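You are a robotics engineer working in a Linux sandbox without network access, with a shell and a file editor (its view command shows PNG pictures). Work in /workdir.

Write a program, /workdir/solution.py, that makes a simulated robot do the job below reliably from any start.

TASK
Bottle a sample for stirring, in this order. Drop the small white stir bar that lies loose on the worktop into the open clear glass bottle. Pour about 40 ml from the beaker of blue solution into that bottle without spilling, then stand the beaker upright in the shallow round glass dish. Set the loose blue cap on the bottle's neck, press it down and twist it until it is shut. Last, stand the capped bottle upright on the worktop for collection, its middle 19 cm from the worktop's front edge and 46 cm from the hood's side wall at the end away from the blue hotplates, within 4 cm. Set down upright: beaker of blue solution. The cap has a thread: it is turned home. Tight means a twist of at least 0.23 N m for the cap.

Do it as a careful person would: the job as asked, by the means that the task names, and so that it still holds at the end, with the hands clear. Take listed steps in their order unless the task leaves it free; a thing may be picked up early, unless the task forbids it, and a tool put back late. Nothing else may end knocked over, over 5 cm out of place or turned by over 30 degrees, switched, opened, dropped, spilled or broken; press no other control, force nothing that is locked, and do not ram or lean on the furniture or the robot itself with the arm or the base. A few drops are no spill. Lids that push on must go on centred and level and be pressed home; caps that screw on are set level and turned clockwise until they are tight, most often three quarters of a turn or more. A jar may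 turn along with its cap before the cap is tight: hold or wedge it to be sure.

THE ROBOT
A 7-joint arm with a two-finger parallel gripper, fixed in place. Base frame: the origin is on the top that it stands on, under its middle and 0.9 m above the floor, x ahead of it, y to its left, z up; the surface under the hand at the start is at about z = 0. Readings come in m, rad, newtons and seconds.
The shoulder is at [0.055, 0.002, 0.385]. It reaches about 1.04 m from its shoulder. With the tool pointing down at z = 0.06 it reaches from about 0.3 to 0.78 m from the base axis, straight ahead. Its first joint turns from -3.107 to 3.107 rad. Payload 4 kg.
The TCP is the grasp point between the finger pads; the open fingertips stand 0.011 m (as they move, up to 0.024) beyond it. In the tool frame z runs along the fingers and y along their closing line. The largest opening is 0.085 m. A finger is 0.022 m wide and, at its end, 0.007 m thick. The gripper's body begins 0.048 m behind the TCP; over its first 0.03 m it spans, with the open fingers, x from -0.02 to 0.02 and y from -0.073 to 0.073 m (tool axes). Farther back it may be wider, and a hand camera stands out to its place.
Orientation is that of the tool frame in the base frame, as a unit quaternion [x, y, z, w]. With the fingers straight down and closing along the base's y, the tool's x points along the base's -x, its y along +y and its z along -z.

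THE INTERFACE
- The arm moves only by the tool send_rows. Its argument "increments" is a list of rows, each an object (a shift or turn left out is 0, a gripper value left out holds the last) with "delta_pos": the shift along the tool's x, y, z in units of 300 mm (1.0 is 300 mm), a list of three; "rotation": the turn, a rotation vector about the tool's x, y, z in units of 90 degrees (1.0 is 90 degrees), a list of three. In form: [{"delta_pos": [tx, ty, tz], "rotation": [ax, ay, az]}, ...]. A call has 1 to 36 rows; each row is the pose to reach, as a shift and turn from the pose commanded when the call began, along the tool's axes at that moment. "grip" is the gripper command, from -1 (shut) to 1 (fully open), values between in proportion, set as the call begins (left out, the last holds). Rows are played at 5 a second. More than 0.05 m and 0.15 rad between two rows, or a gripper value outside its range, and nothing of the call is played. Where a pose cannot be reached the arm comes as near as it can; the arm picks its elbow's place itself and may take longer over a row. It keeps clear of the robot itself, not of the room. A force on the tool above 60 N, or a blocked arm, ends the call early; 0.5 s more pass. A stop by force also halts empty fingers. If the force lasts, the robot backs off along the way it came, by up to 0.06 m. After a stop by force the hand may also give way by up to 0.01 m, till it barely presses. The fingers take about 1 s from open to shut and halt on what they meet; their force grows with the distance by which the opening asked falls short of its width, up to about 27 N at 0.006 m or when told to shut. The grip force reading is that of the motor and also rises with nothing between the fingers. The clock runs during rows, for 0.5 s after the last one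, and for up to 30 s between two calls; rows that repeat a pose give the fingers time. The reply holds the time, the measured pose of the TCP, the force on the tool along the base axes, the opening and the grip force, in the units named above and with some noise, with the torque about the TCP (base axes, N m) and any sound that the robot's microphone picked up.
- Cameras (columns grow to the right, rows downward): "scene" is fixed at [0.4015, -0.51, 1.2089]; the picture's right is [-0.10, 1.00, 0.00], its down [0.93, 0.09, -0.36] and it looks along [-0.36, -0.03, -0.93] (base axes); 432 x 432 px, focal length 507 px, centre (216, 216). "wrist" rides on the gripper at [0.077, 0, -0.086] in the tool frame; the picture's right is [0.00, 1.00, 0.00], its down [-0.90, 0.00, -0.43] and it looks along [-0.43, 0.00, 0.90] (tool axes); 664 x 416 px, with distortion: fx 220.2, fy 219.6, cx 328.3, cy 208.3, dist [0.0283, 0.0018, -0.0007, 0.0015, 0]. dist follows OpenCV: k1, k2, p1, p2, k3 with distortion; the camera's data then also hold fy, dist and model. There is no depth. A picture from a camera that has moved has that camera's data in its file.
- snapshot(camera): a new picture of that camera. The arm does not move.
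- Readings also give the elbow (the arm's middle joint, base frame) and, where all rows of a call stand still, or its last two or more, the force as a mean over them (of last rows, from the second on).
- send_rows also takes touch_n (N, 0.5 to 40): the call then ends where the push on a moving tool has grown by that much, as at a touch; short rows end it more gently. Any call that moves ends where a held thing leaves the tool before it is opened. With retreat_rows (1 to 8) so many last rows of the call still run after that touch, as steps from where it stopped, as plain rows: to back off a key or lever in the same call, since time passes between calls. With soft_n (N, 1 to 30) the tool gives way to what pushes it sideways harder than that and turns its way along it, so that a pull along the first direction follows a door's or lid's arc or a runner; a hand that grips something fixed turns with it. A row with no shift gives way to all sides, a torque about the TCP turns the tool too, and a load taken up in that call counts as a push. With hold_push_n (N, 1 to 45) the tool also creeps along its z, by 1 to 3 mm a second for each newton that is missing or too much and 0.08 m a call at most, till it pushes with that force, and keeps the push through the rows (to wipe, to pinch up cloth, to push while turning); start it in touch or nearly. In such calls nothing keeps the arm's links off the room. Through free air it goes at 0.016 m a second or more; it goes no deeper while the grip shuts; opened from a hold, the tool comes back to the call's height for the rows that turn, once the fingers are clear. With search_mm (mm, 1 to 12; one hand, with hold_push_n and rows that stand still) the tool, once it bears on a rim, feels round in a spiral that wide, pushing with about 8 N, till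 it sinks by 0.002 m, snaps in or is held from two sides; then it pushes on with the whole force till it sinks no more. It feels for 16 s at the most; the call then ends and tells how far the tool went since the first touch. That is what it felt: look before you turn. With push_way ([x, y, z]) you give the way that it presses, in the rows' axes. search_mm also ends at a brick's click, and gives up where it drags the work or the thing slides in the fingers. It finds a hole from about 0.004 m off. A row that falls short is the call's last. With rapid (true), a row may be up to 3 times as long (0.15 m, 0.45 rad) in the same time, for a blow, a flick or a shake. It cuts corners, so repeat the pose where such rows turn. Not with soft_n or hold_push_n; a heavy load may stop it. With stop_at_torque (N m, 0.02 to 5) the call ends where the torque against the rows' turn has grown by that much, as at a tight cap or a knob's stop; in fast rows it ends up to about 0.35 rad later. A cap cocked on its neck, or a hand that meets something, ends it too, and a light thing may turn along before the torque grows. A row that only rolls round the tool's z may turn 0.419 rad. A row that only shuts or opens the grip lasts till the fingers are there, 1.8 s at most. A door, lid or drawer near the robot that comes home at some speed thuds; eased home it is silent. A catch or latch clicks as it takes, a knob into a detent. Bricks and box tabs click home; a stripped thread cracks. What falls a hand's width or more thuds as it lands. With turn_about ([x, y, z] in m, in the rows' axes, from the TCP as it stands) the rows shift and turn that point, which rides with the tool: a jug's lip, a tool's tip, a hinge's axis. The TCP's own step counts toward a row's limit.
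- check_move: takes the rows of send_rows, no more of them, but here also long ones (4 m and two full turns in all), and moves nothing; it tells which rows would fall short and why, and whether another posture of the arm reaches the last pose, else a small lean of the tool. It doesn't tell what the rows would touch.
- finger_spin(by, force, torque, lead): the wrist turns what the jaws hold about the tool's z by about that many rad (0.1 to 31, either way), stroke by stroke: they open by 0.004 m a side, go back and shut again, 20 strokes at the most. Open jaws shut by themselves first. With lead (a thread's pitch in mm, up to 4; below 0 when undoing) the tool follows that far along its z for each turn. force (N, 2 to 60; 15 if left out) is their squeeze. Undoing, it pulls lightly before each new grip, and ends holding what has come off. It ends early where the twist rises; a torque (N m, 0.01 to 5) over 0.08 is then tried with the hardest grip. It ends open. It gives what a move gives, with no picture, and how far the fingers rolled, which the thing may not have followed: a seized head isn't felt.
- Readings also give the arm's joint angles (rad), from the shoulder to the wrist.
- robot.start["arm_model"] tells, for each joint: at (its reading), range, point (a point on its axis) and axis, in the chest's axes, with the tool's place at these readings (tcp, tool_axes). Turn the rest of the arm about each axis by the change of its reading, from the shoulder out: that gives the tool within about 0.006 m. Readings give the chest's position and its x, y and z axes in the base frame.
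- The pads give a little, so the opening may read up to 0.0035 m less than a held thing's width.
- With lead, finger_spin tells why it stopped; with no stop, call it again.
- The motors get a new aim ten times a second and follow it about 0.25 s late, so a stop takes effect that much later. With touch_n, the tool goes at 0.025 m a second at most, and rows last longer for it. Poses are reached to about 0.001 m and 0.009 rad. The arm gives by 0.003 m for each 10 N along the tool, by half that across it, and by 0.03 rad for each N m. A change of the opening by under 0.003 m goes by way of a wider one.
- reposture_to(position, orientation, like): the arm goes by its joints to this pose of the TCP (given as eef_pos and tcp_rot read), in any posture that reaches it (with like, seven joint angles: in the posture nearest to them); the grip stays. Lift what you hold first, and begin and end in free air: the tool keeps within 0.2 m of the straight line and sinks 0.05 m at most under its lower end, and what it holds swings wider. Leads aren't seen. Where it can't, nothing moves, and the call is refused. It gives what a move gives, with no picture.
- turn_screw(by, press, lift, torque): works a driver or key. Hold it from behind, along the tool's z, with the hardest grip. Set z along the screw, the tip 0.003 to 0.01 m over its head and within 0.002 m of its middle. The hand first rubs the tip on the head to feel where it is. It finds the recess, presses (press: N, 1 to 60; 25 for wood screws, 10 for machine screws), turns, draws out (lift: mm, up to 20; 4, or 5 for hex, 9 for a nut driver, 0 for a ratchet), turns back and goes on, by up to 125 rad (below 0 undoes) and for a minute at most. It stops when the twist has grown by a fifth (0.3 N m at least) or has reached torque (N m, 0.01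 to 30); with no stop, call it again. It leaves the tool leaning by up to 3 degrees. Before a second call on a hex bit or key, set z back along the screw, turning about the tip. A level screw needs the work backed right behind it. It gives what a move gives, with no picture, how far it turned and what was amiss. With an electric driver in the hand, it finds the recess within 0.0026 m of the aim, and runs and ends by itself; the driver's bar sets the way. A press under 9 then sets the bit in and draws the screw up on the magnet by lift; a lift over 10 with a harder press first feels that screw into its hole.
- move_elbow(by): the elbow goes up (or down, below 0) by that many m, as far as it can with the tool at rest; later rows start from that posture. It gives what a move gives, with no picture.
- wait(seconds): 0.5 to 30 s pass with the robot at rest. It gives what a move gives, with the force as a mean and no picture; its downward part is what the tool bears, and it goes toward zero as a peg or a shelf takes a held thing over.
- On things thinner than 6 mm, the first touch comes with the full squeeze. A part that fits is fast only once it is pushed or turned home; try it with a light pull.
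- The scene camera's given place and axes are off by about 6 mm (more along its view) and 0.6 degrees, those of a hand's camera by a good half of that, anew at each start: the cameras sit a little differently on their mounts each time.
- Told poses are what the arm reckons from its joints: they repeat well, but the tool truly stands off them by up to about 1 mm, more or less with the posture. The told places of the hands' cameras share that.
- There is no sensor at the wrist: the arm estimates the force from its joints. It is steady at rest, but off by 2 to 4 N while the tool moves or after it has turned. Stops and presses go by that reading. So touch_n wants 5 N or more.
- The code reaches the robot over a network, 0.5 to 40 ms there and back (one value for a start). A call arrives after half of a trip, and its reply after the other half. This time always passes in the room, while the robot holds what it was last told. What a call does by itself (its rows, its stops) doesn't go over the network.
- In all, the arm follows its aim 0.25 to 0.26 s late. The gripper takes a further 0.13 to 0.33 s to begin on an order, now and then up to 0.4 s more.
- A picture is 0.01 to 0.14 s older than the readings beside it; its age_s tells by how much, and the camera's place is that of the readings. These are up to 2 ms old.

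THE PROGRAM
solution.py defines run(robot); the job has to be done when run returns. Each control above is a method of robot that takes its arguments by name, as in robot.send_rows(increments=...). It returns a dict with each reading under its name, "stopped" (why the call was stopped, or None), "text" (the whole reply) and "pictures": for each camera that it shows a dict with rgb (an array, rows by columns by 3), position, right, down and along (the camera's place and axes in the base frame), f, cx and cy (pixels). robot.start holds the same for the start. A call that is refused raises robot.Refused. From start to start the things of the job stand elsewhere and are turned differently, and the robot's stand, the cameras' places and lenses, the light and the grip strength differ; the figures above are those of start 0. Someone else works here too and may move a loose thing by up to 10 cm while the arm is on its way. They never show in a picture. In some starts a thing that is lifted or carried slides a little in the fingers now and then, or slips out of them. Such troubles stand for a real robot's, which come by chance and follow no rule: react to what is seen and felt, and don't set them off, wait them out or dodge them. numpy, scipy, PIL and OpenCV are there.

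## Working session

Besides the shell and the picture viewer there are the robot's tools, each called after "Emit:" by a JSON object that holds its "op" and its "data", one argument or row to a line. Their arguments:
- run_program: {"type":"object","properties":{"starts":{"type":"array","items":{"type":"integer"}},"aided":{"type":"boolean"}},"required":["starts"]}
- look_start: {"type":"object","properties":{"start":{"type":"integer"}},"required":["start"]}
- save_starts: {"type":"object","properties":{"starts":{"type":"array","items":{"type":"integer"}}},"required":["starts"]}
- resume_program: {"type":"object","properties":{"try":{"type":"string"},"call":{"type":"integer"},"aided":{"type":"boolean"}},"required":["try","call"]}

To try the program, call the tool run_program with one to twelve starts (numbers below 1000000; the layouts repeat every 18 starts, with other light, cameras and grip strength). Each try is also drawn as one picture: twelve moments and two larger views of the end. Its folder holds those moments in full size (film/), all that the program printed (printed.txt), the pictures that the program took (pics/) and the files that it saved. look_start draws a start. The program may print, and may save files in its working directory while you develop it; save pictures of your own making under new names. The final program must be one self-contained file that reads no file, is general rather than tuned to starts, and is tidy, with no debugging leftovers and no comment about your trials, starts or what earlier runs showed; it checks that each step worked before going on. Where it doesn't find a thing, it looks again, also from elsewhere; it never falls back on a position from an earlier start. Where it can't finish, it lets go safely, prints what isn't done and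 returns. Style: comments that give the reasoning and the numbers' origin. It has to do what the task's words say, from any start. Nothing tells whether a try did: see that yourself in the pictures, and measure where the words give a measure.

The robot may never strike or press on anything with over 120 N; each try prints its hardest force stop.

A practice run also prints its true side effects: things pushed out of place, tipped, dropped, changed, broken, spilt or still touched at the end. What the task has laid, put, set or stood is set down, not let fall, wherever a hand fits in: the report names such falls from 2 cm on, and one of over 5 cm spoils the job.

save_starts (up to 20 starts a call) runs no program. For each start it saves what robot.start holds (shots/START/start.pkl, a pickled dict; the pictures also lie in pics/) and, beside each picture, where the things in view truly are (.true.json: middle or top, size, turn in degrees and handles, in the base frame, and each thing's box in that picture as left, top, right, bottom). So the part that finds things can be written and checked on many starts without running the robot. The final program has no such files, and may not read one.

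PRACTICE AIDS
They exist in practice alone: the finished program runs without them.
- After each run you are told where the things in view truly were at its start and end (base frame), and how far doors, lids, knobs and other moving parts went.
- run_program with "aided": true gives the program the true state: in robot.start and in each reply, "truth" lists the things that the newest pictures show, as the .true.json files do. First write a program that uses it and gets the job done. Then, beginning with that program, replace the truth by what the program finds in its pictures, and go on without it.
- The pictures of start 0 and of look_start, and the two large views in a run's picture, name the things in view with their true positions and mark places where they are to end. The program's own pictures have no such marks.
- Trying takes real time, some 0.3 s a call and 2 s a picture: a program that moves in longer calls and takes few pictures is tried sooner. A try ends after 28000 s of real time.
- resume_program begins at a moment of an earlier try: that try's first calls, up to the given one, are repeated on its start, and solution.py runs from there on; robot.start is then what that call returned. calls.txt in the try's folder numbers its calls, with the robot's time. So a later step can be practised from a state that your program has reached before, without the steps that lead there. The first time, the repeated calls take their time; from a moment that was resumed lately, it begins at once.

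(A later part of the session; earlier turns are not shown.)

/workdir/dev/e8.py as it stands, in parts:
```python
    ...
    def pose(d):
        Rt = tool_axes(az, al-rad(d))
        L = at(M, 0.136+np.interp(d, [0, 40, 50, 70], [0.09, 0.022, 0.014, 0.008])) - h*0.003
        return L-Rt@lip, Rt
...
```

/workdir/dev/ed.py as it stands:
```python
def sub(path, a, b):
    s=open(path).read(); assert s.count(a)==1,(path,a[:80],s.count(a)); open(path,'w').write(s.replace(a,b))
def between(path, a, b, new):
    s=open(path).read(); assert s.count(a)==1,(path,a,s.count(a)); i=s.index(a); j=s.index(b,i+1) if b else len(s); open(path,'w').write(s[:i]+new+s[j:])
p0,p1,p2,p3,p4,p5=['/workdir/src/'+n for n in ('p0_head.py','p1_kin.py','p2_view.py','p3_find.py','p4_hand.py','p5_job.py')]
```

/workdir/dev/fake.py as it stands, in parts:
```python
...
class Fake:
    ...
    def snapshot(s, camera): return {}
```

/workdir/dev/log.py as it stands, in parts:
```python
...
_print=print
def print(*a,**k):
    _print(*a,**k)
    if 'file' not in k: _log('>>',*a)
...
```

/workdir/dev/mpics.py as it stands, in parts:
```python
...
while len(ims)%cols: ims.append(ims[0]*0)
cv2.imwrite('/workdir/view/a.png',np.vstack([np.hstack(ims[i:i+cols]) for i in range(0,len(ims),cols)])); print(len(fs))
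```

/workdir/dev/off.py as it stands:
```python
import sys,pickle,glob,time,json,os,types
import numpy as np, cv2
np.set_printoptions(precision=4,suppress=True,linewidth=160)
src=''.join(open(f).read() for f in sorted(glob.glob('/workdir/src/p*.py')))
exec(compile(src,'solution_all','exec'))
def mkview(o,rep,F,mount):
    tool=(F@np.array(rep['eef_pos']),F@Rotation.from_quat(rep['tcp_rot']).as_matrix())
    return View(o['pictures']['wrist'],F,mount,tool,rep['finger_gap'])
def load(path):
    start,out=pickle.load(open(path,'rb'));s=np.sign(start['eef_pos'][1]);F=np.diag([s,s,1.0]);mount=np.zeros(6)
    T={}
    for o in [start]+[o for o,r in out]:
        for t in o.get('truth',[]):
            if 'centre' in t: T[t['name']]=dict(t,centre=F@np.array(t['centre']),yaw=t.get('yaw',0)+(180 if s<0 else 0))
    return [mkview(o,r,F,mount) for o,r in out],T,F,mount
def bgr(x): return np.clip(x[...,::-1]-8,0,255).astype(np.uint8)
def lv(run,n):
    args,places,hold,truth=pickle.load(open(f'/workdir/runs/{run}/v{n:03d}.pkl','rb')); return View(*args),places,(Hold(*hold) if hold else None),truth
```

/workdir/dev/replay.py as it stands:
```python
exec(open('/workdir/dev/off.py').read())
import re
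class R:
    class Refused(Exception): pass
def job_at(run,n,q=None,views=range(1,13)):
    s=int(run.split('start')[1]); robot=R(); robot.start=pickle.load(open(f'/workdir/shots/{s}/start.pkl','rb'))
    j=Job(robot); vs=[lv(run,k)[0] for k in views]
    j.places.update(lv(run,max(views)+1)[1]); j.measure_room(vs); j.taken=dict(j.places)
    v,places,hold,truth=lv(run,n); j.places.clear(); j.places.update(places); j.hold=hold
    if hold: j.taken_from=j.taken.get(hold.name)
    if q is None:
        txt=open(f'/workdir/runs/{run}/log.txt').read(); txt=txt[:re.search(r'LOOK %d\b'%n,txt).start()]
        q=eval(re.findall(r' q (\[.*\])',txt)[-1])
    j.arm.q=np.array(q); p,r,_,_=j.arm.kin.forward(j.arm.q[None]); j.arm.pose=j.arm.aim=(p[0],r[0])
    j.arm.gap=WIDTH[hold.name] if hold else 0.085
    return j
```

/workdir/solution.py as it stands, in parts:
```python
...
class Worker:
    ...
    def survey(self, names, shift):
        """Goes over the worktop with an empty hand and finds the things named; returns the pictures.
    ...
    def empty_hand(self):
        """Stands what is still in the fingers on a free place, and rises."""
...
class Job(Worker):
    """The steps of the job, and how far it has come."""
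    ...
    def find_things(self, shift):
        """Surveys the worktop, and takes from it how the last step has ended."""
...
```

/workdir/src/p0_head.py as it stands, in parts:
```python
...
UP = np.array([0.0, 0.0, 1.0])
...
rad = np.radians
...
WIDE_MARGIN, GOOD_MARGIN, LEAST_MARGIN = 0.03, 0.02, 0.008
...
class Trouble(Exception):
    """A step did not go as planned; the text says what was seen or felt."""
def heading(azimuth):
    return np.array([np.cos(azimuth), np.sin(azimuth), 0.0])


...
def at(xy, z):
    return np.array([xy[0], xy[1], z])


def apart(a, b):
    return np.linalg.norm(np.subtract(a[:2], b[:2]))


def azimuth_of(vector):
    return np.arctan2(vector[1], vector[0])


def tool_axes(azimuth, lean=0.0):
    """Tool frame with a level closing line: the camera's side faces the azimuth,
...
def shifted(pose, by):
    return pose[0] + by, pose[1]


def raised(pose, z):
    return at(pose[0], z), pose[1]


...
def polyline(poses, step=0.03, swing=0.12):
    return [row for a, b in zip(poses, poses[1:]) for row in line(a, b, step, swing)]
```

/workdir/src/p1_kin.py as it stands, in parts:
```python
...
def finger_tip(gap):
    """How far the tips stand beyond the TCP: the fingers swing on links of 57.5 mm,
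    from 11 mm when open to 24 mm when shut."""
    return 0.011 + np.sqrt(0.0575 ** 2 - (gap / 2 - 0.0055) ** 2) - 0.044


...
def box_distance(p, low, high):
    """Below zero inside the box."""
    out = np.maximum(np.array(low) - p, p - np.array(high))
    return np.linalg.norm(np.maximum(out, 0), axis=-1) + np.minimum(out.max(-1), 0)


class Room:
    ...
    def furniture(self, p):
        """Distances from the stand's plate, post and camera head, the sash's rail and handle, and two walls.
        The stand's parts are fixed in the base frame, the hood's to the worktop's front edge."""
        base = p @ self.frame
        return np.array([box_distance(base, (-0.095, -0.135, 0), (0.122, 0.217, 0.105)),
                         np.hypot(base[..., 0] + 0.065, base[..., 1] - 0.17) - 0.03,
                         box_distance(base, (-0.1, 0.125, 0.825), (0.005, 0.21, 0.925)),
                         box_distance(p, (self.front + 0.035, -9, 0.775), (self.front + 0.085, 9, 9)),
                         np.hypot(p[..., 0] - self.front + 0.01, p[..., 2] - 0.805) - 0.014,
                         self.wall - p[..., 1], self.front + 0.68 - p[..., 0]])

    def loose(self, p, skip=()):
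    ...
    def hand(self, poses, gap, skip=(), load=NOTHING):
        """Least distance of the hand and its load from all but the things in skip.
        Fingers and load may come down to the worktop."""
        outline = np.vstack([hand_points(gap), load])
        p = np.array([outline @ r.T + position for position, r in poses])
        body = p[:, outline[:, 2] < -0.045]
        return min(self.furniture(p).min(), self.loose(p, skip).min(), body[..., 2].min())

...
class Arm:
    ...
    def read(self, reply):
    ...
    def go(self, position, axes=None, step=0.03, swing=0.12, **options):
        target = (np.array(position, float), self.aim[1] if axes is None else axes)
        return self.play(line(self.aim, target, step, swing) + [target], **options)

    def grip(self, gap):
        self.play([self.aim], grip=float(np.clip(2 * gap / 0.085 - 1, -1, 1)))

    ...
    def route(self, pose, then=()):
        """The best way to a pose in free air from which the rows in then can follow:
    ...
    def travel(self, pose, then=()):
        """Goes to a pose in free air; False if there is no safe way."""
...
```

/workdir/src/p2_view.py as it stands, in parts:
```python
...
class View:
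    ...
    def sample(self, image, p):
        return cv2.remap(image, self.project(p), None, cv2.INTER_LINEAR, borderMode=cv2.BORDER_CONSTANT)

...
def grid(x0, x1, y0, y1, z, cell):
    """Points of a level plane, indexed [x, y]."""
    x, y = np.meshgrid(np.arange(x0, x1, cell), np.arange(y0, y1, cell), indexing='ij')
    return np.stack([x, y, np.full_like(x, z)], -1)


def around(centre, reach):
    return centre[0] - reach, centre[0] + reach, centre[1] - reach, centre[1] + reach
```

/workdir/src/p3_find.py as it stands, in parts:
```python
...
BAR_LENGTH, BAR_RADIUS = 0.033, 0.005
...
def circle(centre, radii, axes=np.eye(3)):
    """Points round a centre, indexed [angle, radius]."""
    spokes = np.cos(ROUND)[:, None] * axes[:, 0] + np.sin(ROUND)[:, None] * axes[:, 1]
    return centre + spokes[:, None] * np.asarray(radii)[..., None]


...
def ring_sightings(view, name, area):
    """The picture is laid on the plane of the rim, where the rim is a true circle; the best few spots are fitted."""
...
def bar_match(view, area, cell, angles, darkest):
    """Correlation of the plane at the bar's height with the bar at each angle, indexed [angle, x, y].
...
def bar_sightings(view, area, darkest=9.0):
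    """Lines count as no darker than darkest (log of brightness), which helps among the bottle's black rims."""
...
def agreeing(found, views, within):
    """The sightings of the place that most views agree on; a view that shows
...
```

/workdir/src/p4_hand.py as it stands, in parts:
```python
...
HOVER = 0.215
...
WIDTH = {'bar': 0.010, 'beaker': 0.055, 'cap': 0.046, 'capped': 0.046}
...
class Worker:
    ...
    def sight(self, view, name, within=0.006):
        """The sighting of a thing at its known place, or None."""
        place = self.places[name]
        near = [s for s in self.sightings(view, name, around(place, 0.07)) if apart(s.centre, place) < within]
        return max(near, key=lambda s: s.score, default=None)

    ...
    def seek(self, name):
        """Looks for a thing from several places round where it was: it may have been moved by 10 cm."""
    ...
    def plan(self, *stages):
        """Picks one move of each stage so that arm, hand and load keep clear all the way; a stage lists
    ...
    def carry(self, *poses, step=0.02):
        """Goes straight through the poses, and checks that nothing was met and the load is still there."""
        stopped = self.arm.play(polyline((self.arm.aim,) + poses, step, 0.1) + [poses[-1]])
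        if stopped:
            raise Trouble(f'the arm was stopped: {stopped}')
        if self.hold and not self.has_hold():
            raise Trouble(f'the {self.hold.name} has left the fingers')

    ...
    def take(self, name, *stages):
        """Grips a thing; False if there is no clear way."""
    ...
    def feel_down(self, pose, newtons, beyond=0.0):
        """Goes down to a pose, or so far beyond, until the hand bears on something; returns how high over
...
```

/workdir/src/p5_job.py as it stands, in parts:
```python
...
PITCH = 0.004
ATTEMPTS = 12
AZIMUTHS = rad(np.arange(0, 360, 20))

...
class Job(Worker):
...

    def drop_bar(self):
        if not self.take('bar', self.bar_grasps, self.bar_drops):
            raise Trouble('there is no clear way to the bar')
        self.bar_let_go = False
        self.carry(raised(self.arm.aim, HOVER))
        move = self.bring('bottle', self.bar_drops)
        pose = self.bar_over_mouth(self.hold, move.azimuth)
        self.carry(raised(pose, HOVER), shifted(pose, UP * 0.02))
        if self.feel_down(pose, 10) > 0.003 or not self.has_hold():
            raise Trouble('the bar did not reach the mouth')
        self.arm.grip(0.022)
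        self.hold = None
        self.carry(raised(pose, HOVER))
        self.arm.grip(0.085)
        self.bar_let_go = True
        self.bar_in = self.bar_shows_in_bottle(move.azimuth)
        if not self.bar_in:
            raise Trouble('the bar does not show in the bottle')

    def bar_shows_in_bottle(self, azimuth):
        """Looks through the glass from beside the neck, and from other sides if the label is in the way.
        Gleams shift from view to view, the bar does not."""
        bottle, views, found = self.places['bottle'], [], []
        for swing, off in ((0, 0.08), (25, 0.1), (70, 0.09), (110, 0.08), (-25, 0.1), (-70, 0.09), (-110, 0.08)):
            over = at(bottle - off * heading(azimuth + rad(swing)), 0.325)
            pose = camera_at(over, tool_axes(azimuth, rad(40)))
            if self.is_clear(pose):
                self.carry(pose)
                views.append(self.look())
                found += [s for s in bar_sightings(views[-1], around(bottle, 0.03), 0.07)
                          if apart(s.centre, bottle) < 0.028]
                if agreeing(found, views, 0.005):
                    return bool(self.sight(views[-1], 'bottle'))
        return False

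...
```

```bash
cd /workdir; cat > /tmp/l.py <<'EOF'
exec(open('/workdir/dev/off.py').read())
seen={}
for n in sorted(map(int,os.listdir("/workdir/shots"))):
    fs=glob.glob(f'/workdir/shots/{n}/pics/*.true.json')+glob.glob(f'/workdir/shots/{n}/*.true.json')
    if not os.path.exists(f'/workdir/shots/{n}/start.pkl'): continue
    st=pickle.load(open(f'/workdir/shots/{n}/start.pkl','rb'))
    p,a=(np.array(st['pictures']['scene'][k]) for k in ('position','along')); s=np.sign(p[1]-a[1]*p[2]/a[2])
    T={}
    for f in fs:
        d=json.load(open(f)); d=d if isinstance(d,list) else d.get('things',d.get('truth'))
        for t in d:
            if 'centre' in t: T[t['name']]=t
    t=T.get('long stir bar')
    if t: seen.setdefault(n%18,[]).append((n,int(s),round(s*t['centre'][0],3),round(s*t['centre'][1],3),round(t.get('yaw',0)%180)))
for k in sorted(seen): print(k,len(seen[k]),seen[k][:5])
EOF
python3 /tmp/l.py
```

```text
0 12 [(0, -1, np.float64(0.096), np.float64(0.405), 128), (18, -1, np.float64(0.096), np.float64(0.405), 128), (36, -1, np.float64(0.096), np.float64(0.405), 128), (54, -1, np.float64(0.096), np.float64(0.405), 128), (72, -1, np.float64(0.096), np.float64(0.405), 128)]
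1 12 [(1, 1, np.float64(-0.082), np.float64(0.492), 170), (19, 1, np.float64(-0.082), np.float64(0.492), 170), (37, 1, np.float64(-0.082), np.float64(0.492), 170), (55, 1, np.float64(-0.082), np.float64(0.492), 170), (73, 1, np.float64(-0.082), np.float64(0.492), 170)]
2 9 [(38, 1, np.float64(0.031), np.float64(0.253), 60), (56, 1, np.float64(0.031), np.float64(0.253), 60), (74, 1, np.float64(0.031), np.float64(0.253), 60), (92, 1, np.float64(0.031), np.float64(0.253), 60), (110, 1, np.float64(0.031), np.float64(0.253), 60)]
3 6 [(3, 1, np.float64(0.136), np.float64(0.348), 17), (21, 1, np.float64(0.136), np.float64(0.348), 17), (57, 1, np.float64(0.136), np.float64(0.348), 17), (75, 1, np.float64(0.136), np.float64(0.348), 17), (309, 1, np.float64(0.136), np.float64(0.348), 17)]
4 7 [(4, 1, np.float64(-0.01), np.float64(0.355), 26), (58, 1, np.float64(-0.01), np.float64(0.355), 26), (94, 1, np.float64(-0.01), np.float64(0.355), 26), (310, 1, np.float64(-0.01), np.float64(0.355), 26), (328, 1, np.float64(-0.01), np.float64(0.355), 26)]
5 11 [(5, -1, np.float64(-0.039), np.float64(0.286), 143), (23, -1, np.float64(-0.039), np.float64(0.286), 143), (41, -1, np.float64(-0.039), np.float64(0.286), 143), (59, -1, np.float64(-0.039), np.float64(0.286), 143), (77, -1, np.float64(-0.039), np.float64(0.286), 143)]
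6 10 [(6, 1, np.float64(-0.037), np.float64(0.408), 81), (24, 1, np.float64(-0.037), np.float64(0.408), 81), (42, 1, np.float64(-0.037), np.float64(0.408), 81), (60, 1, np.float64(-0.037), np.float64(0.408), 81), (78, 1, np.float64(-0.037), np.float64(0.408), 81)]
7 11 [(7, 1, np.float64(-0.101), np.float64(0.559), 105), (25, 1, np.float64(-0.101), np.float64(0.559), 105), (43, 1, np.float64(-0.101), np.float64(0.559), 105), (61, 1, np.float64(-0.101), np.float64(0.559), 105), (79, 1, np.float64(-0.101), np.float64(0.559), 105)]
8 9 [(8, 1, np.float64(0.0), np.float64(0.289), 129), (44, 1, np.float64(0.0), np.float64(0.289), 129), (62, 1, np.float64(0.0), np.float64(0.289), 129), (80, 1, np.float64(0.0), np.float64(0.289), 129), (98, 1, np.float64(0.0), np.float64(0.289), 129)]
9 12 [(9, 1, np.float64(-0.042), np.float64(0.43), 139), (27, 1, np.float64(-0.042), np.float64(0.43), 139), (45, 1, np.float64(-0.042), np.float64(0.43), 139), (63, 1, np.float64(-0.042), np.float64(0.43), 139), (81, 1, np.float64(-0.042), np.float64(0.43), 139)]
10 11 [(10, 1, np.float64(-0.025), np.float64(0.327), 109), (28, 1, np.float64(-0.025), np.float64(0.327), 109), (46, 1, np.float64(-0.025), np.float64(0.327), 109), (64, 1, np.float64(-0.025), np.float64(0.327), 109), (82, 1, np.float64(-0.025), np.float64(0.327), 109)]
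11 10 [(11, -1, np.float64(-0.08), np.float64(0.426), 13), (29, -1, np.float64(-0.08), np.float64(0.426), 13), (47, -1, np.float64(-0.08), np.float64(0.426), 13), (65, -1, np.float64(-0.08), np.float64(0.426), 13), (83, -1, np.float64(-0.08), np.float64(0.426), 13)]
12 11 [(12, -1, np.float64(-0.091), np.float64(0.365), 3), (30, -1, np.float64(-0.091), np.float64(0.365), 3), (48, -1, np.float64(-0.091), np.float64(0.365), 3), (66, -1, np.float64(-0.091), np.float64(0.365), 3), (84, -1, np.float64(-0.091), np.float64(0.365), 3)]
13 8 [(13, 1, np.float64(0.111), np.float64(0.312), 54), (49, 1, np.float64(0.111), np.float64(0.312), 54), (85, 1, np.float64(0.111), np.float64(0.312), 54), (103, 1, np.float64(0.111), np.float64(0.312), 54), (301, 1, np.float64(0.111), np.float64(0.312), 54)]
14 11 [(14, 1, np.float64(0.13), np.float64(0.56), 172), (32, 1, np.float64(0.13), np.float64(0.56), 172), (50, 1, np.float64(0.13), np.float64(0.56), 172), (68, 1, np.float64(0.13), np.float64(0.56), 172), (86, 1, np.float64(0.13), np.float64(0.56), 172)]
15 10 [(33, -1, np.float64(0.015), np.float64(0.239), 19), (51, -1, np.float64(0.015), np.float64(0.239), 19), (69, -1, np.float64(0.015), np.float64(0.239), 19), (87, -1, np.float64(0.015), np.float64(0.239), 19), (105, -1, np.float64(0.015), np.float64(0.239), 19)]
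16 8 [(16, 1, np.float64(0.041), np.float64(0.433), 92), (52, 1, np.float64(0.041), np.float64(0.433), 92), (70, 1, np.float64(0.041), np.float64(0.433), 92), (88, 1, np.float64(0.041), np.float64(0.433), 92), (106, 1, np.float64(0.041), np.float64(0.433), 92)]
17 10 [(17, 1, np.float64(0.036), np.float64(0.258), 157), (35, 1, np.float64(0.036), np.float64(0.258), 157), (71, 1, np.float64(0.036), np.float64(0.258), 157), (89, 1, np.float64(0.036), np.float64(0.258), 157), (215, 1, np.float64(0.036), np.float64(0.258), 157)]
```

View /workdir/runs/048_start215/film/11_735s.png

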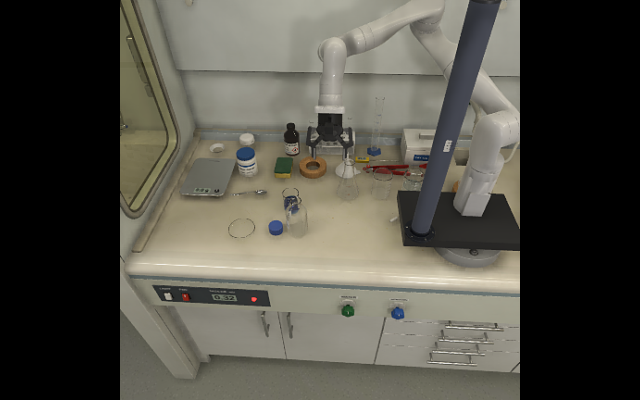

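```bash
cd /workdir; cat > /tmp/e2.py <<'EOF'
exec(open('/workdir/dev/ed.py').read())
sub(p1,'''        """Distances from the stand's plate, post and camera head, the sash's rail and handle, and two walls.
        The stand's parts are fixed in the base frame, the hood's to the worktop's front edge."""
        base = p @ self.frame
        return np.array([box_distance(base, (-0.095, -0.135, 0), (0.122, 0.217, 0.105)),
''','''        """Distances from the stand's plate with its foot, its post and camera head, the sash's rail and handle,
        and two walls. The stand's parts are fixed in the base frame, the hood's to the worktop's front edge."""
        base = p @ self.frame
        return np.array([np.minimum(box_distance(base, (-0.095, -0.135, 0.075), (0.122, 0.217, 0.105)),
                                    box_distance(base, (-0.12, -0.12, 0), (0.12, 0.12, 0.075))),
''')
sub(p5,'''    def drop_bar(self):
        if not self.take('bar', self.bar_grasps, self.bar_drops):
            raise Trouble('there is no clear way to the bar')
''','''    def bar_pulls(self):
        """Ways for a leaning hand to come in low, pinch the bar with the fingertips' lower corners, and draw it
        9 cm back to where there is room; each with its merit. A bar pinched at a slant may spring out."""
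        bar = self.places['bar']
        for azimuth in AZIMUTHS:
            place = bar - 0.09 * heading(azimuth)
            room = min(self.room.loose(place, ('bar',)), self.room.furniture(at(place, 0.09)).min() - 0.03)
            if room < 0.03 or place[0] < self.room.front + 0.08:
                continue
            for lean in rad([20, 35, 50]):
                axes = tool_axes(azimuth, lean)
                pinch = at(bar, 0.002) - axes @ [-0.011, 0, finger_tip(WIDTH['bar'])], axes
                out = shifted(pinch, place - bar + UP * 0.015)
                poses = [raised(out, HOVER), out, shifted(pinch, UP * 0.015), pinch]
                margin = 0.006 + self.room.hand(polyline(poses), PULL_OPENING, ('bar',))
                if margin >= LEAST_MARGIN:
                    slant = abs(np.sin(2 * (azimuth - self.angles['bar'])))
                    yield min(margin, GOOD_MARGIN) + 0.2 * room - 0.006 * slant - 0.004 * lean, place, poses

    def draw_out_bar(self):
        """For a bar that lies too close to the stand or the glassware to be taken by one half."""
        for _, place, poses in sorted(self.bar_pulls(), key=lambda pull: -pull[0]):
            if self.arm.travel(poses[0], polyline(poses)):
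                self.arm.grip(PULL_OPENING)
                self.carry(*poses[1:3])
                self.feel_down(poses[3], 10)
                self.arm.grip(0)
                # The hand has to come out from under the stand's plate even if it loses the bar on the way.
                out = raised(poses[1], poses[3][0][2] + 0.003)
                if self.arm.go(*out, step=0.01):
                    self.arm.go(*out, step=0.01)
                self.arm.grip(PULL_OPENING)
                self.places['bar'] = place
                self.seek('bar')
                return

    def drop_bar(self):
        if not self.take('bar', self.bar_grasps, self.bar_drops):
            self.draw_out_bar()
            if not self.take('bar', self.bar_grasps, self.bar_drops):
                raise Trouble('there is no clear way to the bar')
''')
sub(p5,'''ATTEMPTS = 12
''','''# An opening that takes the stir bar even by its ends, with 8 mm to spare at each.
PULL_OPENING = BAR_LENGTH + 0.016
ATTEMPTS = 12
''')
EOF
python3 /tmp/e2.py; cat > dev/tbarmap.py <<'EOF'
exec(open('/workdir/dev/replay.py').read())
from multiprocessing import Pool
j=job_at('048_start215',26)
print(j.room.front,j.places)
def one(a):
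    x,y,ang=a
    j.places['bar']=np.array([x,y,0.007]); j.angles['bar']=rad(ang)
    if j.plan(j.bar_grasps,j.bar_drops): return 'T'
    for m,place,poses in sorted(j.bar_pulls(),key=lambda p:-p[0]):
        if j.arm.route(poses[0],polyline(poses))[0]>=LEAST_MARGIN:
            az=azimuth_of(poses[0][1][:,0]); j.places['bar']=place
            return 'p' if j.plan(j.bar_grasps,j.bar_drops) else 'q'
    return '.'
xs=[-0.1,-0.06,-0.02,0.03,0.075,0.12,0.15]; ys=[0.2,0.222,0.245,0.27,0.3]; an=[0,30,60,90,125,150]
with Pool(int(os.cpu_count())) as P: r=P.map(one,[(x,y,a) for y in ys for x in xs for a in an],1)
r=np.array(r).reshape(len(ys),len(xs),-1)
print('      ',*['%6.2f'%x for x in xs])
for y,row in zip(ys,r): print('%6.3f'%y,*[''.join(c) for c in row])
EOF
nproc; time OMP_NUM_THREADS=1 python3 dev/tbarmap.py
```

```text
2
-0.17499999999999982 {}multiprocessing.pool.RemoteTraceback: 
"""
Traceback (most recent call last):
  File "/workdir/dev/tbarmap.py", line 12, in one
    return 'p' if j.plan(j.bar_grasps,j.bar_drops) else 'q'
                  ~~~~~~^^^^^^^^^^^^^^^^^^^^^^^^^^
  File "solution_all", line 1128, in plan
  File "solution_all", line 1126, in extend
  File "solution_all", line 1107, in extend
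  File "solution_all", line 1338, in bar_drops
  File "solution_all", line 1332, in bar_over_mouth
KeyError: 'bottle'
"""

The above exception was the direct cause of the following exception:

Traceback (most recent call last):
  File "/workdir/dev/tbarmap.py", line 15, in <module>
    with Pool(int(os.cpu_count())) as P: r=P.map(one,[(x,y,a) for y in ys for x in xs for a in an],1)
                                           ~~~~~^^^^^^^^^^^^^^^^^^^^^^^^^^^^^^^^^^^^^^^^^^^^^^^^^^^^^
KeyError: 'bottle'

real	0m33.503s
user	1m2.299s
sys	0m0.885s
```

```bash
cd /workdir; sed -i "s/^print(j.room.front,j.places)/j.places.update(j.taken)/" dev/tbarmap.py; time OMP_NUM_THREADS=1 timeout 560 python3 dev/tbarmap.py
```

```text
real	9m20.020s
user	0m1.798s
sys	0m0.317s
```

```bash
cd /workdir; python3 - <<'EOF'
s=open('dev/tbarmap.py').read()
s=s[:s.index('xs=[')]+'''xs=[-0.09,-0.03,0.03,0.075,0.13]; ys=[0.222,0.245,0.27,0.2]; an=[0,45,90,135]
print('      ',*['%4.2f'%x for x in xs],flush=True)
for y in ys:
    t=time.time(); print('%6.3f'%y,*[''.join(one((x,y,a)) for a in an) for x in xs],'%.0fs'%(time.time()-t),flush=True)
'''
open('dev/tbarmap.py','w').write(s)
EOF
OMP_NUM_THREADS=1 nohup python3 dev/tbarmap.py > /tmp/barmap.txt 2>&1 &
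cd /workdir; for s in 325 342 214 217 352 213; do r=runs/048_start$s; echo $s $(awk '/gap 0.022|gap 0.023|gap 0.021/{f=1} f&&/^LOOK/{printf "%s ", $2} f&&/^>>/{print $2; exit}' $r/log.txt); done
```

```text
325 16 17 18 19 Trouble:
342 26 27 28 29 30 31 32 Trouble:
214 16 17 18 19 20 21 22 Trouble:
217 16 17 18 19 20 21 22 Trouble:
352 16 17 Next:
213 16 17 Next:
```

```bash
cd /workdir; cat > dev/tinb.py <<'EOF'
exec(open('/workdir/dev/off.py').read())
rows=[]
for a in sys.argv[1:]:
    run,ns=a.split(':'); ims=[]
    for n in map(int,ns.split(',')):
        v,places,hold,truth=lv(run,n); b=places['bottle']
        plane=grid(*around(b,0.05),0.007,0.0005)
        im=bgr(v.sample(v.rgb,plane)).copy()
        f=bar_sightings(v,around(b,0.03),0.07)
        for s in f:
            c=(s.centre-plane[0,0])/0.0005; cv2.circle(im,(int(c[1]),int(c[0])),3,(0,0,255),1)
        m,_=bar_match(v,np.add(around(b,0.024),[-0.022,0.022,-0.022,0.022]),0.002,rad(np.arange(0,180,15)),0.07)
        cv2.putText(im,f'{run[9:]} {n} m{m.max():.2f} '+' '.join('%.2f'%s.score for s in f),(3,12),0,0.4,(0,0,255),1); ims.append(im[:200,:200])
    rows.append(np.hstack(ims+[ims[0]*0]*(7-len(ims))))
cv2.imwrite('/workdir/view/a.png',np.vstack(rows))
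EOF
python3 dev/tinb.py 048_start325:16,17,18,19 048_start342:26,27,28,29,30,31,32 048_start214:16,17,18,19,20,21,22 048_start217:16,17,18,19,20,21,22 048_start352:16,17
```

```text
(no output)
```

View /workdir/view/a.png

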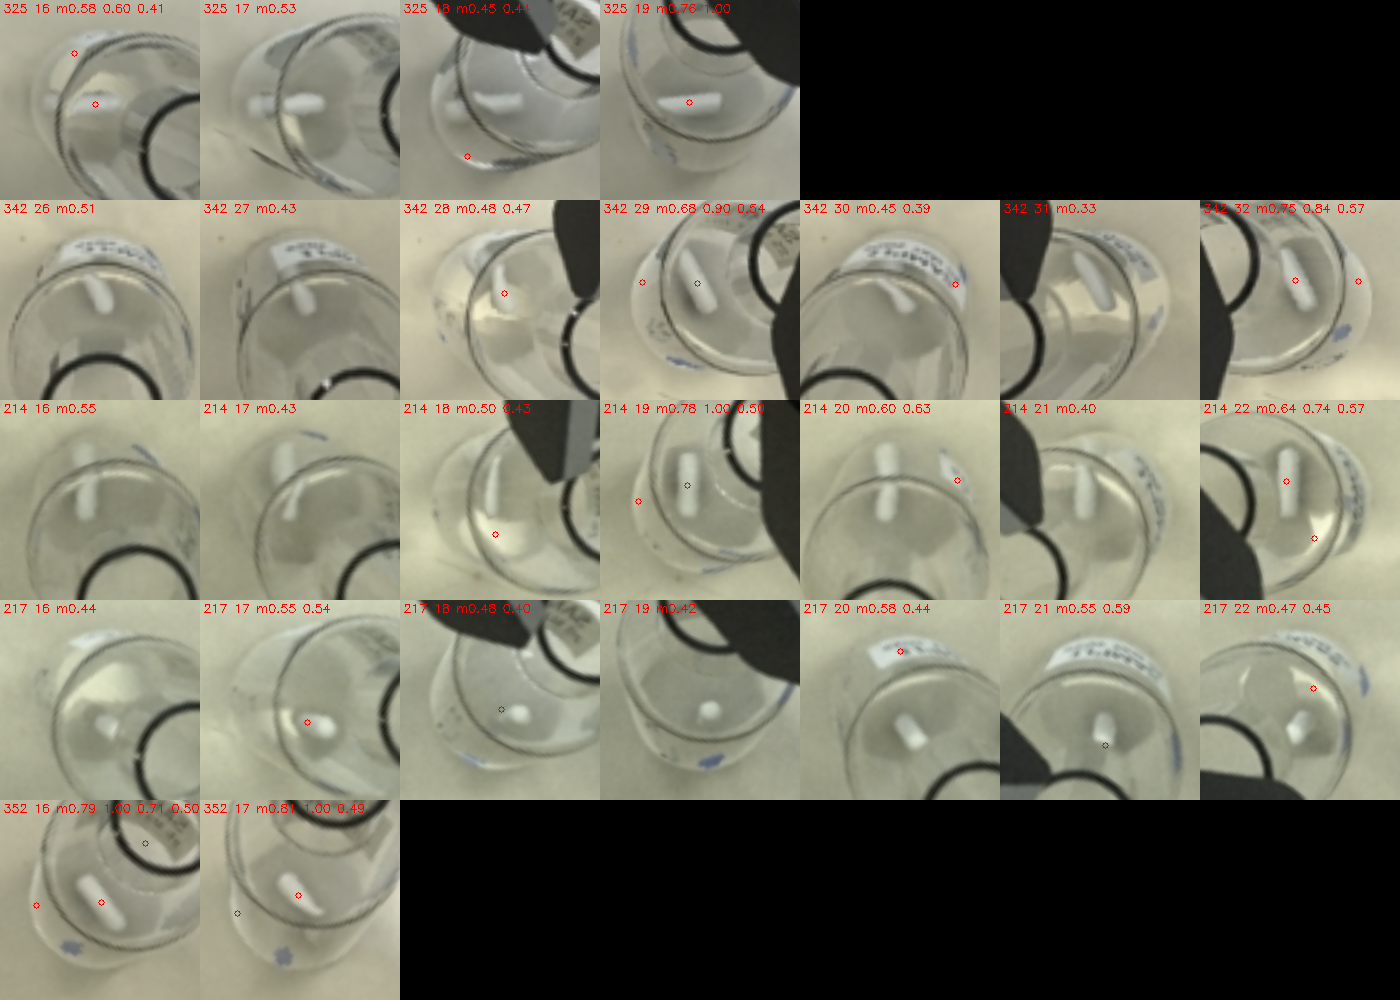

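```bash
cd /workdir; cat > dev/tinb2.py <<'EOF'
exec(open('/workdir/dev/off.py').read())
for a in sys.argv[1:]:
    run,ns=a.split(':'); views=[];found=[];out=[]
    for n in map(int,ns.split(',')):
        v,places,hold,truth=lv(run,n); b=places['bottle']; views.append(v)
        found+=[s for s in bar_sightings(v,around(b,0.03),0.07) if apart(s.centre,b)<0.028]
        m=[s for s in ring_sightings(v,'bottle',around(b,0.07)) if apart(s.centre,b)<0.006]
        out.append((n,len(agreeing(found,views,0.005)),len(m)))
    print(run,out)
EOF
python3 dev/tinb2.py 048_start325:16,17,18,19 048_start342:26,27,28,29,30,31,32 048_start214:16,17,18,19,20,21,22 048_start217:16,17,18,19,20,21,22; cat /tmp/barmap.txt
```

```text
048_start325 [(16, 0, 1), (17, 0, 1), (18, 0, 1), (19, 2, 0)]
048_start342 [(26, 0, 1), (27, 0, 1), (28, 0, 1), (29, 0, 0), (30, 0, 1), (31, 0, 1), (32, 2, 0)]
048_start214 [(16, 0, 1), (17, 0, 1), (18, 0, 1), (19, 0, 0), (20, 0, 1), (21, 0, 1), (22, 2, 0)]
048_start217 [(16, 0, 1), (17, 0, 1), (18, 0, 1), (19, 0, 0), (20, 0, 1), (21, 0, 1), (22, 0, 0)]
       -0.09 -0.03 0.03 0.07 0.13
```

```bash
cd /workdir; python3 - <<'EOF'
exec(open('/workdir/dev/ed.py').read())
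sub(p5,"return bool(self.sight(views[-1], 'bottle'))","return any(self.sight(view, 'bottle') for view in views)")
EOF
awk '/Next: set the cap/{f=1} f{print} /Next: tighten/{exit}' runs/048_start342/log.txt | sed 's/ q \[.*//; s/the commanded pose is now the measured one//; s/stops so far: [0-9]*//' | grep -v "^CALL\|^END plan" | awk 'NR<=34 || /LOOK|>>|FOUND|END/' | cut -c1-170 | head -80
```

```text
>> Next: set the cap on the bottle.
  328.3 [0.0101, 0.6199, 0.2149] az-0 l0 gap 0.0853 ff 0.1 F [5.8, -1.9, 4.2] Tz -0.4
  329.2 [0.01, 0.6189, 0.2149] az-0 l0 gap 0.0853 ff 0.0 F [4.9, -3.9, 3.7] Tz -0.37
  330.3 [0.01, 0.6189, 0.2149] az-0 l0 gap 0.0663 ff 0.0 F [5.1, -3.8, 3.1] Tz -0.36
LOOK 62
END undisturbed True 0.6s
  333.0 [0.0103, 0.6184, 0.0857] az0 l0 gap 0.0663 ff 0.0 F [3.8, -2.9, 3.1] Tz -0.36
LOOK 63
END sight ([0.0099, 0.6194, 0.027], np.float64(0.92)) 0.0s
END approach  4.2s
  336.4 [0.0096, 0.6186, 0.0254] az0 l0 gap 0.0663 ff 0.0 F [1.6, -0.5, 1.3] Tz 0.15
END feel_down -0.0005999999999999998 0.0s
  338.2 [0.0096, 0.6187, 0.0257] az0 l0 gap 0.0469 ff 31.1 F [1.7, -0.2, 0.8] Tz 0.17
  340.9 [0.0099, 0.6187, 0.2148] az0 l0 gap 0.0469 ff 31.2 F [0.4, 0.6, 0.5] Tz 0.05
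  343.1 [-0.0381, 0.4973, 0.2159] az0 l0 gap 0.0469 ff 31.8 F [1.7, 0.7, 0.1] Tz 0.03
LOOK 64
END undisturbed True 0.4s
END bring  0.4s
  344.5 [-0.0006, 0.4968, 0.2154] az0 l0 gap 0.0469 ff 31.4 F [0.5, -1.3, 1.6] Tz 0.1
  345.8 [-0.001, 0.4961, 0.1716] az0 l0 gap 0.0469 ff 31.7 F [-0.3, 0.9, 1.1] Tz 0.02
  347.9 [-0.0007, 0.497, 0.1617] az0 l0 gap 0.0469 ff 32.2 F [0.2, -2.3, 0.5] Tz -0.06 stopped in row 8: the force on the tool changed by as much as was asked; the comman
  348.8 [-0.0008, 0.4969, 0.1647] az0 l0 gap 0.0469 ff 32.2 F [-0.2, -2.3, -2.3] Tz -0.1
  350.0 [-0.0009, 0.4974, 0.1614] az0 l0 gap 0.0469 ff 31.3 F [1.7, 2.0, 1.1] Tz 0.06 stopped in row 4: the force on the tool changed by as much as was asked; the command
END feel_down 0.015399999999999997 0.0s
  351.1 [0.0, 0.4965, 0.1679] az0 l0 gap 0.0469 ff 31.4 F [1.7, 1.3, 1.8] Tz -0.03
  352.9 [-0.0001, 0.496, 0.1618] az0 l0 gap 0.0469 ff 31.9 F [0.2, 0.7, -0.4] Tz 0.09 stopped in row 6: the force on the tool changed by as much as was asked; the command
  354.0 [0.0006, 0.4972, 0.1669] az-0 l0 gap 0.0469 ff 31.6 F [-0.9, 1.4, -0.8] Tz 0.18
  355.7 [0.0, 0.4979, 0.1616] az-0 l0 gap 0.0469 ff 31.2 F [1.6, -2.4, 0.8] Tz -0.02 stopped in row 6: the force on the tool changed by as much as was asked; the commande
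  356.8 [0.0002, 0.4956, 0.1674] az-0 l0 gap 0.0469 ff 30.7 F [1.8, -3.1, 0.4] Tz -0.09
  358.5 [-0.0001, 0.4961, 0.1615] az-0 l-0 gap 0.0469 ff 31.9 F [-2.1, 2.2, 2.6] Tz 0.09 stopped in row 6: the force on the tool changed by as much as was asked; the comm
  359.6 [0.0005, 0.497, 0.1673] az-0 l-0 gap 0.0469 ff 31.9 F [-1.9, 0.3, -0.4] Tz 0.01
  361.2 [0.0011, 0.4975, 0.1619] az0 l0 gap 0.0469 ff 31.2 F [0.1, 0.6, 1.6] Tz 0.07 stopped in row 6: the force on the tool changed by as much as was asked; the commande
  362.3 [-0.0008, 0.4964, 0.1679] az-0 l0 gap 0.0469 ff 31.9 F [-1.5, 2.7, -0.8] Tz 0.03
  363.8 [-0.0019, 0.4967, 0.1617] az-0 l0 gap 0.0469 ff 31.5 F [2.2, -2.2, 1.2] Tz 0.04 stopped in row 5: the force on the tool changed by as much as was asked; the comma
>> Trouble: the cap does not go down over the neck.
END feel_down -9.99999999999994e-05 0.0s
END release  0.0s
END empty_hand  0.1s
LOOK 65
LOOK 66
LOOK 67
LOOK 68
LOOK 69
LOOK 70
LOOK 71
LOOK 72
LOOK 73
LOOK 74
LOOK 75
LOOK 76
FOUND {'beaker': [-0.0525, 0.8021], 'dish': [-0.0496, 0.8003], 'bottle': [0.0001, 0.4975], 'cap': [0.0111, 0.6191]} {'beaker': 148, 'bar': -52, 'cap': 0} mount [1.2, 2.1,
>> Next: set the cap on the bottle.
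LOOK 77
END undisturbed True 0.5s
LOOK 78
END sight ([0.0117, 0.6192, 0.027], np.float64(0.97)) 0.0s
END approach  1.2s
END feel_down -0.0001999999999999988 0.0s
LOOK 79
END undisturbed True 0.4s
END bring  0.5s
END feel_down 0.0006000000000000172 0.0s
END release  0.0s
>> Next: tighten the cap.
```

```bash
sleep 420; cat /tmp/barmap.txt
```

```text
       -0.09 -0.03 0.03 0.07 0.13
 0.222 pppp pppp pppp pppp .... 68s
 0.245 pTTT pTTT pTTT pTTT pppT 207s
 0.270 TTTT pTTT pTTT pTTT ppTT 184s
 0.200 .... .... pppp pppp .... 19s
```

```bash
cd /workdir; grep -n "" runs/048_start215/calls.txt | sed -n 30,48p | cut -c1-120; cat src/p*.py dev/log.py > solution.py
```

```text
30:30 71.8 s send_rows
31:31 71.8 s snapshot
32:32 74.6 s send_rows
33:33 74.6 s snapshot
34:34 78.1 s send_rows
35:35 79.4 s send_rows
36:36 82.5 s send_rows
37:37 83.4 s send_rows
38:38 85.3 s send_rows
39:39 88.1 s send_rows
40:40 88.2 s snapshot
41:41 92.9 s reposture_to
42:42 93.8 s send_rows
43:43 93.9 s snapshot
44:44 96.3 s reposture_to
45:45 97.3 s send_rows
46:46 97.3 s snapshot
47:47 99.7 s send_rows
48:48 99.7 s snapshot
```

Emit:
{"op": "resume_program", "data": {
  "try": "048_start215",
  "call": 38
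}}

```text
start 215: the program crashed; ended at 85 s after 0 calls; force stops 0; side effects: none; picture: runs/052_start215/film.png
truly, at the start (base frame, m): long stir bar middle [0.036, 0.258, 0.005], turned 157.0 degrees; sample bottle middle [0.018, 0.548, 0.068], turned -179.0 degrees; beaker of blue solution middle [0.116, 0.58, 0.038], turned -82.0 degrees; glass dish middle [0.003, 0.735, 0.007], turned 39.0 degrees; hood worktop front top [0.015, 0.41, 0.0], turned -90.0 degrees
truly, at the end (base frame, m): long stir bar middle [0.076, 0.222, 0.005], turned 126.0 degrees; sample bottle middle [0.018, 0.548, 0.068], turned -179.0 degrees; beaker of blue solution middle [0.116, 0.58, 0.038], turned -82.0 degrees; glass dish middle [0.003, 0.735, 0.007], turned 39.0 degrees; hood worktop front top [0.015, 0.41, 0.0], turned -90.0 degrees; lab beaker middle [0.21, 0.26, 0.048], turned -50.0 degrees; conical flask middle [0.21, 0.38, 0.073], turned -90.0 degrees; beaker of water middle [0.21, 0.15, 0.048], turned -90.0 degrees; small funnel middle [0.33, 0.38, 0.048], turned -90.0 degrees; glass stopper middle [0.22, -0.06, 0.139], turned -90.0 degrees; kitchen tongs middle [0.35, 0.174, 0.015], turned -90.0 degrees; clean round flask middle [0.22, -0.06, 0.074], turned -90.0 degrees; cap middle [0.01, 0.62, 0.013], turned -90.0 degrees; cork ring middle [0.22, -0.06, 0.015], turned -90.0 degrees; nitrogen valve middle [-0.193, 0.21, -0.148], turned to 0.0 degrees (shut 0.0, open 180.0); digital probe thermometer middle [0.402, 0.261, 0.007], turned -90.0 degrees
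truly, parts that move: water valve turns from 0 (shut) to 180 (open) degrees: 0 at the start, 0 to 0 on the way, 0 at the end; digital scale tare button slides from 0 (shut) to 2 (open) mm: -0 at the start, -0 to -0 on the way, -0 at the end; hood fan switch turns from -11 (shut) to 11 (open) degrees: 11 at the start, 11 to 11 on the way, 11 at the end; hood light switch turns from -11 (shut) to 11 (open) degrees: 11 at the start, 11 to 11 on the way, 11 at the end; dial turns from 0 (shut) to 355 (open) degrees: 0 at the start, 0 to 0 on the way, 0 at the end; nitrogen valve turns from 0 (shut) to 180 (open) degrees: 0 at the start, 0 to 0 on the way, 0 at the end
Traceback (most recent call last):
  File "solution.py", line 1866, in run
    try: _run(robot)
         ~~~~^^^^^^^
  File "solution.py", line 1782, in run
    job = Job(robot)
  File "solution.py", line 1291, in __init__
    super().__init__(robot)
    ~~~~~~~~~~~~~~~~^^^^^^^
  File "solution.py", line 978, in __init__
    position, along = (np.array(robot.start['pictures']['scene'][key]) for key in ('position', 'along'))
    ^^^^^^^^^^^^^^^
  File "solution.py", line 978, in <genexpr>
    position, along = (np.array(robot.start['pictures']['scene'][key]) for key in ('position', 'along'))
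                                ~~~~~~~~~~~~~~~~~~~~~~~^^^^^^^^^
KeyError: 'scene'
```

```bash
cd /workdir; cat > dev/resume.py <<'EOF'

_run2=run
def run(robot):
    if 'scene' not in robot.start['pictures']:
        robot.start['pictures']['scene']=robot.snapshot(camera='scene')['pictures']['scene']
    _run2(robot)
EOF
cat src/p*.py dev/log.py dev/resume.py > solution.py
```

```text
(no output)
```

Emit:
{"op": "resume_program", "data": {
  "try": "048_start215",
  "call": 38
}}

```text
start 215: the program ran to its end; ended at 683 s after 316 calls; force stops 0; side effects: none; picture: runs/053_start215/film.png
truly, at the start (base frame, m): long stir bar middle [0.036, 0.258, 0.005], turned 157.0 degrees; sample bottle middle [0.018, 0.548, 0.068], turned -179.0 degrees; beaker of blue solution middle [0.116, 0.58, 0.038], turned -82.0 degrees; glass dish middle [0.003, 0.735, 0.007], turned 39.0 degrees; hood worktop front top [0.015, 0.41, 0.0], turned -90.0 degrees
truly, at the end (base frame, m): sample bottle middle [0.021, 0.603, 0.068], turned -60.0 degrees; beaker of blue solution middle [0.003, 0.734, 0.042], turned -89.0 degrees; glass dish middle [0.003, 0.735, 0.007], turned 39.0 degrees; hood worktop front top [0.015, 0.41, 0.0], turned -90.0 degrees; cap middle [0.021, 0.603, 0.129], turned -43.0 degrees; teaspoon middle [0.18, 0.75, 0.007], turned -85.0 degrees; conical flask middle [0.21, 0.38, 0.073], turned -90.0 degrees; jar lid middle [0.31, 0.775, 0.09], turned -90.0 degrees; digital scale tare button middle [0.174, 0.865, 0.019], slid to -0.0 (shut 0.0, open 0.002); sponge middle [0.325, 0.635, 0.016]; salt jar middle [0.31, 0.775, 0.047], turned -90.0 degrees; cork ring middle [0.335, 0.52, 0.015], turned -90.0 degrees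; small funnel middle [0.33, 0.38, 0.048], turned -90.0 degrees; lab beaker middle [0.21, 0.26, 0.048], turned -50.0 degrees; bottle cap middle [0.45, 0.615, 0.127], turned -104.0 degrees; digital scale middle [0.26, 0.92, 0.009], turned -90.0 degrees
truly, parts that move: nitrogen valve turns from 0 (shut) to 180 (open) degrees: 0 at the start, 0 to 0 on the way, 0 at the end; water valve turns from 0 (shut) to 180 (open) degrees: 0 at the start, 0 to 0 on the way, 0 at the end; digital scale tare button slides from 0 (shut) to 2 (open) mm: -0 at the start, -0 to -0 on the way, -0 at the end; hood fan switch turns from -11 (shut) to 11 (open) degrees: 11 at the start, 11 to 11 on the way, 11 at the end; hood light switch turns from -11 (shut) to 11 (open) degrees: 11 at the start, 11 to 11 on the way, 11 at the end; dial turns from 0 (shut) to 355 (open) degrees: 0 at the start, 0 to 0 on the way, 0 at the end
Next: drop the stir bar into the bottle.
Trouble: the bar is not where it was.
Next: drop the stir bar into the bottle.
Trouble: the bar does not show in the bottle.
Next: pour 40 ml into the bottle.
Next: stand the beaker in the dish.
Next: set the cap on the bottle.
Next: tighten the cap.
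Next: stand the bottle at its place.
Next: see that bottle and bar are at rest.
Done, with 41 ml poured.
clock 675.0 looks 87 real 1534 cpu 131
```

```bash
cd /workdir; awk '/Next: drop/{f=1} f{print} /Trouble/{exit}' runs/053_start215/log.txt | sed 's/ q \[.*//; s/the commanded pose is now the measured one//' | cut -c1-150; grep FOUND runs/053_start215/log.txt | cut -c1-220; awk '/gap 0.022|gap 0.023|gap 0.021/{f=1} f&&/^LOOK/{printf "%s,", $2} f&&/^>>/{print $2; exit}' runs/053_start215/log.txt
```

```text
>> Next: drop the stir bar into the bottle.
CALL approach ['bar']
CALL plan []
END plan None 0.4s
END approach  0.4s
REPOSTURE [1.241, 1.102, -0.807, 1.415, 0.481, 1.79, 2.71]
  144.5 [0.0577, 0.3225, 0.2149] az-80 l50 gap 0.0851 ff 0.0 F [-5.7, -4.7, 3.2] Tz 1.45
  145.4 [0.0576, 0.3225, 0.2149] az-80 l50 gap 0.0851 ff 0.0 F [-5.2, -3.6, 2.1] Tz 1.29
  146.8 [0.0565, 0.3224, 0.2146] az-80 l50 gap 0.0493 ff 0.0 F [-5.2, -4.2, 1.9] Tz 1.48
  150.3 [0.0724, 0.233, 0.0412] az-80 l50 gap 0.0493 ff 0.1 F [-4.9, -4.3, 2.3] Tz 1.36
CALL feel_down [10]
  151.6 [0.0719, 0.2329, 0.0261] az-80 l50 gap 0.0493 ff 0.1 F [-1.0, 0.5, -2.3] Tz 0.2
END feel_down -7.338792084388493e-05 0.0s
  153.2 [0.0718, 0.2329, 0.0261] az-80 l50 gap 0.0093 ff 35.0 F [-1.0, 0.5, -2.2] Tz 0.18
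  155.9 [0.0557, 0.3214, 0.0292] az-80 l50 gap 0.0093 ff 34.5 F [-0.8, -1.7, -0.6] Tz 0.15
  157.4 [0.0559, 0.3215, 0.0292] az-80 l50 gap 0.0486 ff 0.0 F [-1.0, -0.9, -0.0] Tz 0.15
CALL seek ['bar']
  160.1 [0.0568, 0.3217, 0.2153] az-80 l50 gap 0.0486 ff 0.1 F [0.3, -2.6, -1.4] Tz -0.02
>> Trouble: the bar is not where it was.
FOUND {'beaker': [0.1159, 0.5799], 'dish': [0.0033, 0.7351], 'bottle': [0.0178, 0.5487], 'cap': [0.0095, 0.6204], 'bar': [0.075, 0.2221]} {'beaker': 96, 'bar': -55} mount [-0.0, -1.1, 2.4, -1.1, 6.2, -4.2] goal [0.021 0.
FOUND {'beaker': [0.1157, 0.5799], 'dish': [0.0033, 0.735], 'bottle': [0.0179, 0.5487], 'cap': [0.0097, 0.6204], 'bar': [0.0562, 0.3108]} {'beaker': 100, 'bar': -81} mount [0.0, -1.0, 2.8, -0.7, 6.4, -4.1] goal [0.021 0.
FOUND {'beaker': [0.1158, 0.5797], 'dish': [0.0034, 0.7351], 'bottle': [0.018, 0.5487], 'cap': [0.0094, 0.6204]} {'beaker': 96, 'bar': 19} mount [-0.4, -0.9, 1.6, -0.6, 7.1, -3.8] goal [0.021 0.604 0.   ]
28,29,30,31,32,33,34,Trouble:
```

```bash
cd /workdir; python3 - <<'EOF'
exec(open('/workdir/dev/ed.py').read())
sub(p5,'''                self.arm.grip(PULL_OPENING)
                self.places['bar'] = place
                self.seek('bar')
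                return
''','''                self.arm.grip(PULL_OPENING)
                return
''')
sub(p5,"for _, place, poses in sorted(","for _, poses in sorted(")
sub(p5,"- 0.004 * lean, place, poses","- 0.004 * lean, poses")
sub(p5,'''            self.draw_out_bar()
            if not self.take('bar', self.bar_grasps, self.bar_drops):
                raise Trouble('there is no clear way to the bar')
''','''            self.draw_out_bar()
            raise Trouble('the bar could not be taken where it lay')
''')
EOF
python3 dev/tinb.py 053_start215:28,29,30,31,32,33,34; python3 dev/tinb2.py 053_start215:28,29,30,31,32,33,34
```

```text
053_start215 [(28, 0, 1), (29, 0, 1), (30, 0, 1), (31, 0, 0), (32, 0, 1), (33, 0, 1), (34, 0, 0)]
```

View /workdir/view/a.png

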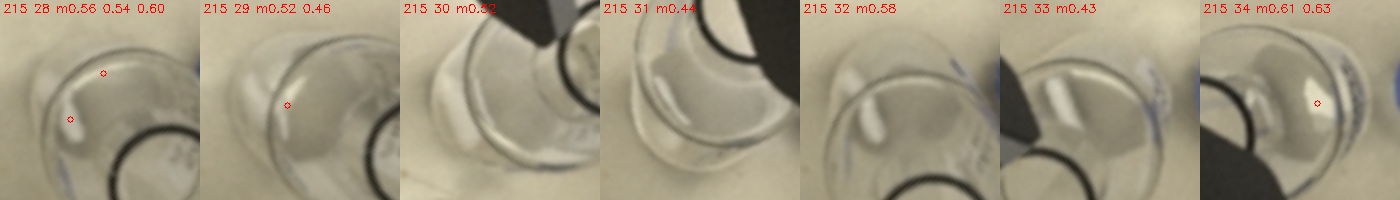

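```bash
cd /workdir; cat > dev/exp_pull.py <<'EOF'

def run(robot):
    global AZIMUTHS
    job=Job(robot); k=int(abs(robot.start['joint angles'][3])*1000)%3
    job.find_things(np.zeros(3)); _print('blocks',job.arm.blocks,'refused',len(job.arm.refused))
    g=job.arm.grip
    def grip(gap):
        g(gap)
        if gap==0: _print('   pinch gap',job.arm.gap)
    job.arm.grip=grip
    for skew in ((90,45),(70,35),(55,80))[k]:
        b=job.places['bar'].copy(); a=job.angles['bar']
        AZIMUTHS=a+rad(np.array([skew,-skew,180+skew,180-skew]))
        job.draw_out_bar(); lean=np.degrees(np.arcsin(job.arm.pose[1][2,0])); job.empty_hand()
        job.survey(['bar','beaker','bottle','cap'],np.zeros(3))
        _print('skew',skew,'lean %.0f'%lean,'from',np.round(b[:2],3),'to',np.round(job.places['bar'][:2],3),'moved %.3f'%apart(b,job.places['bar']))
EOF
cat src/p*.py dev/log.py dev/exp_pull.py > solution.py
```

```text
(no output)
```

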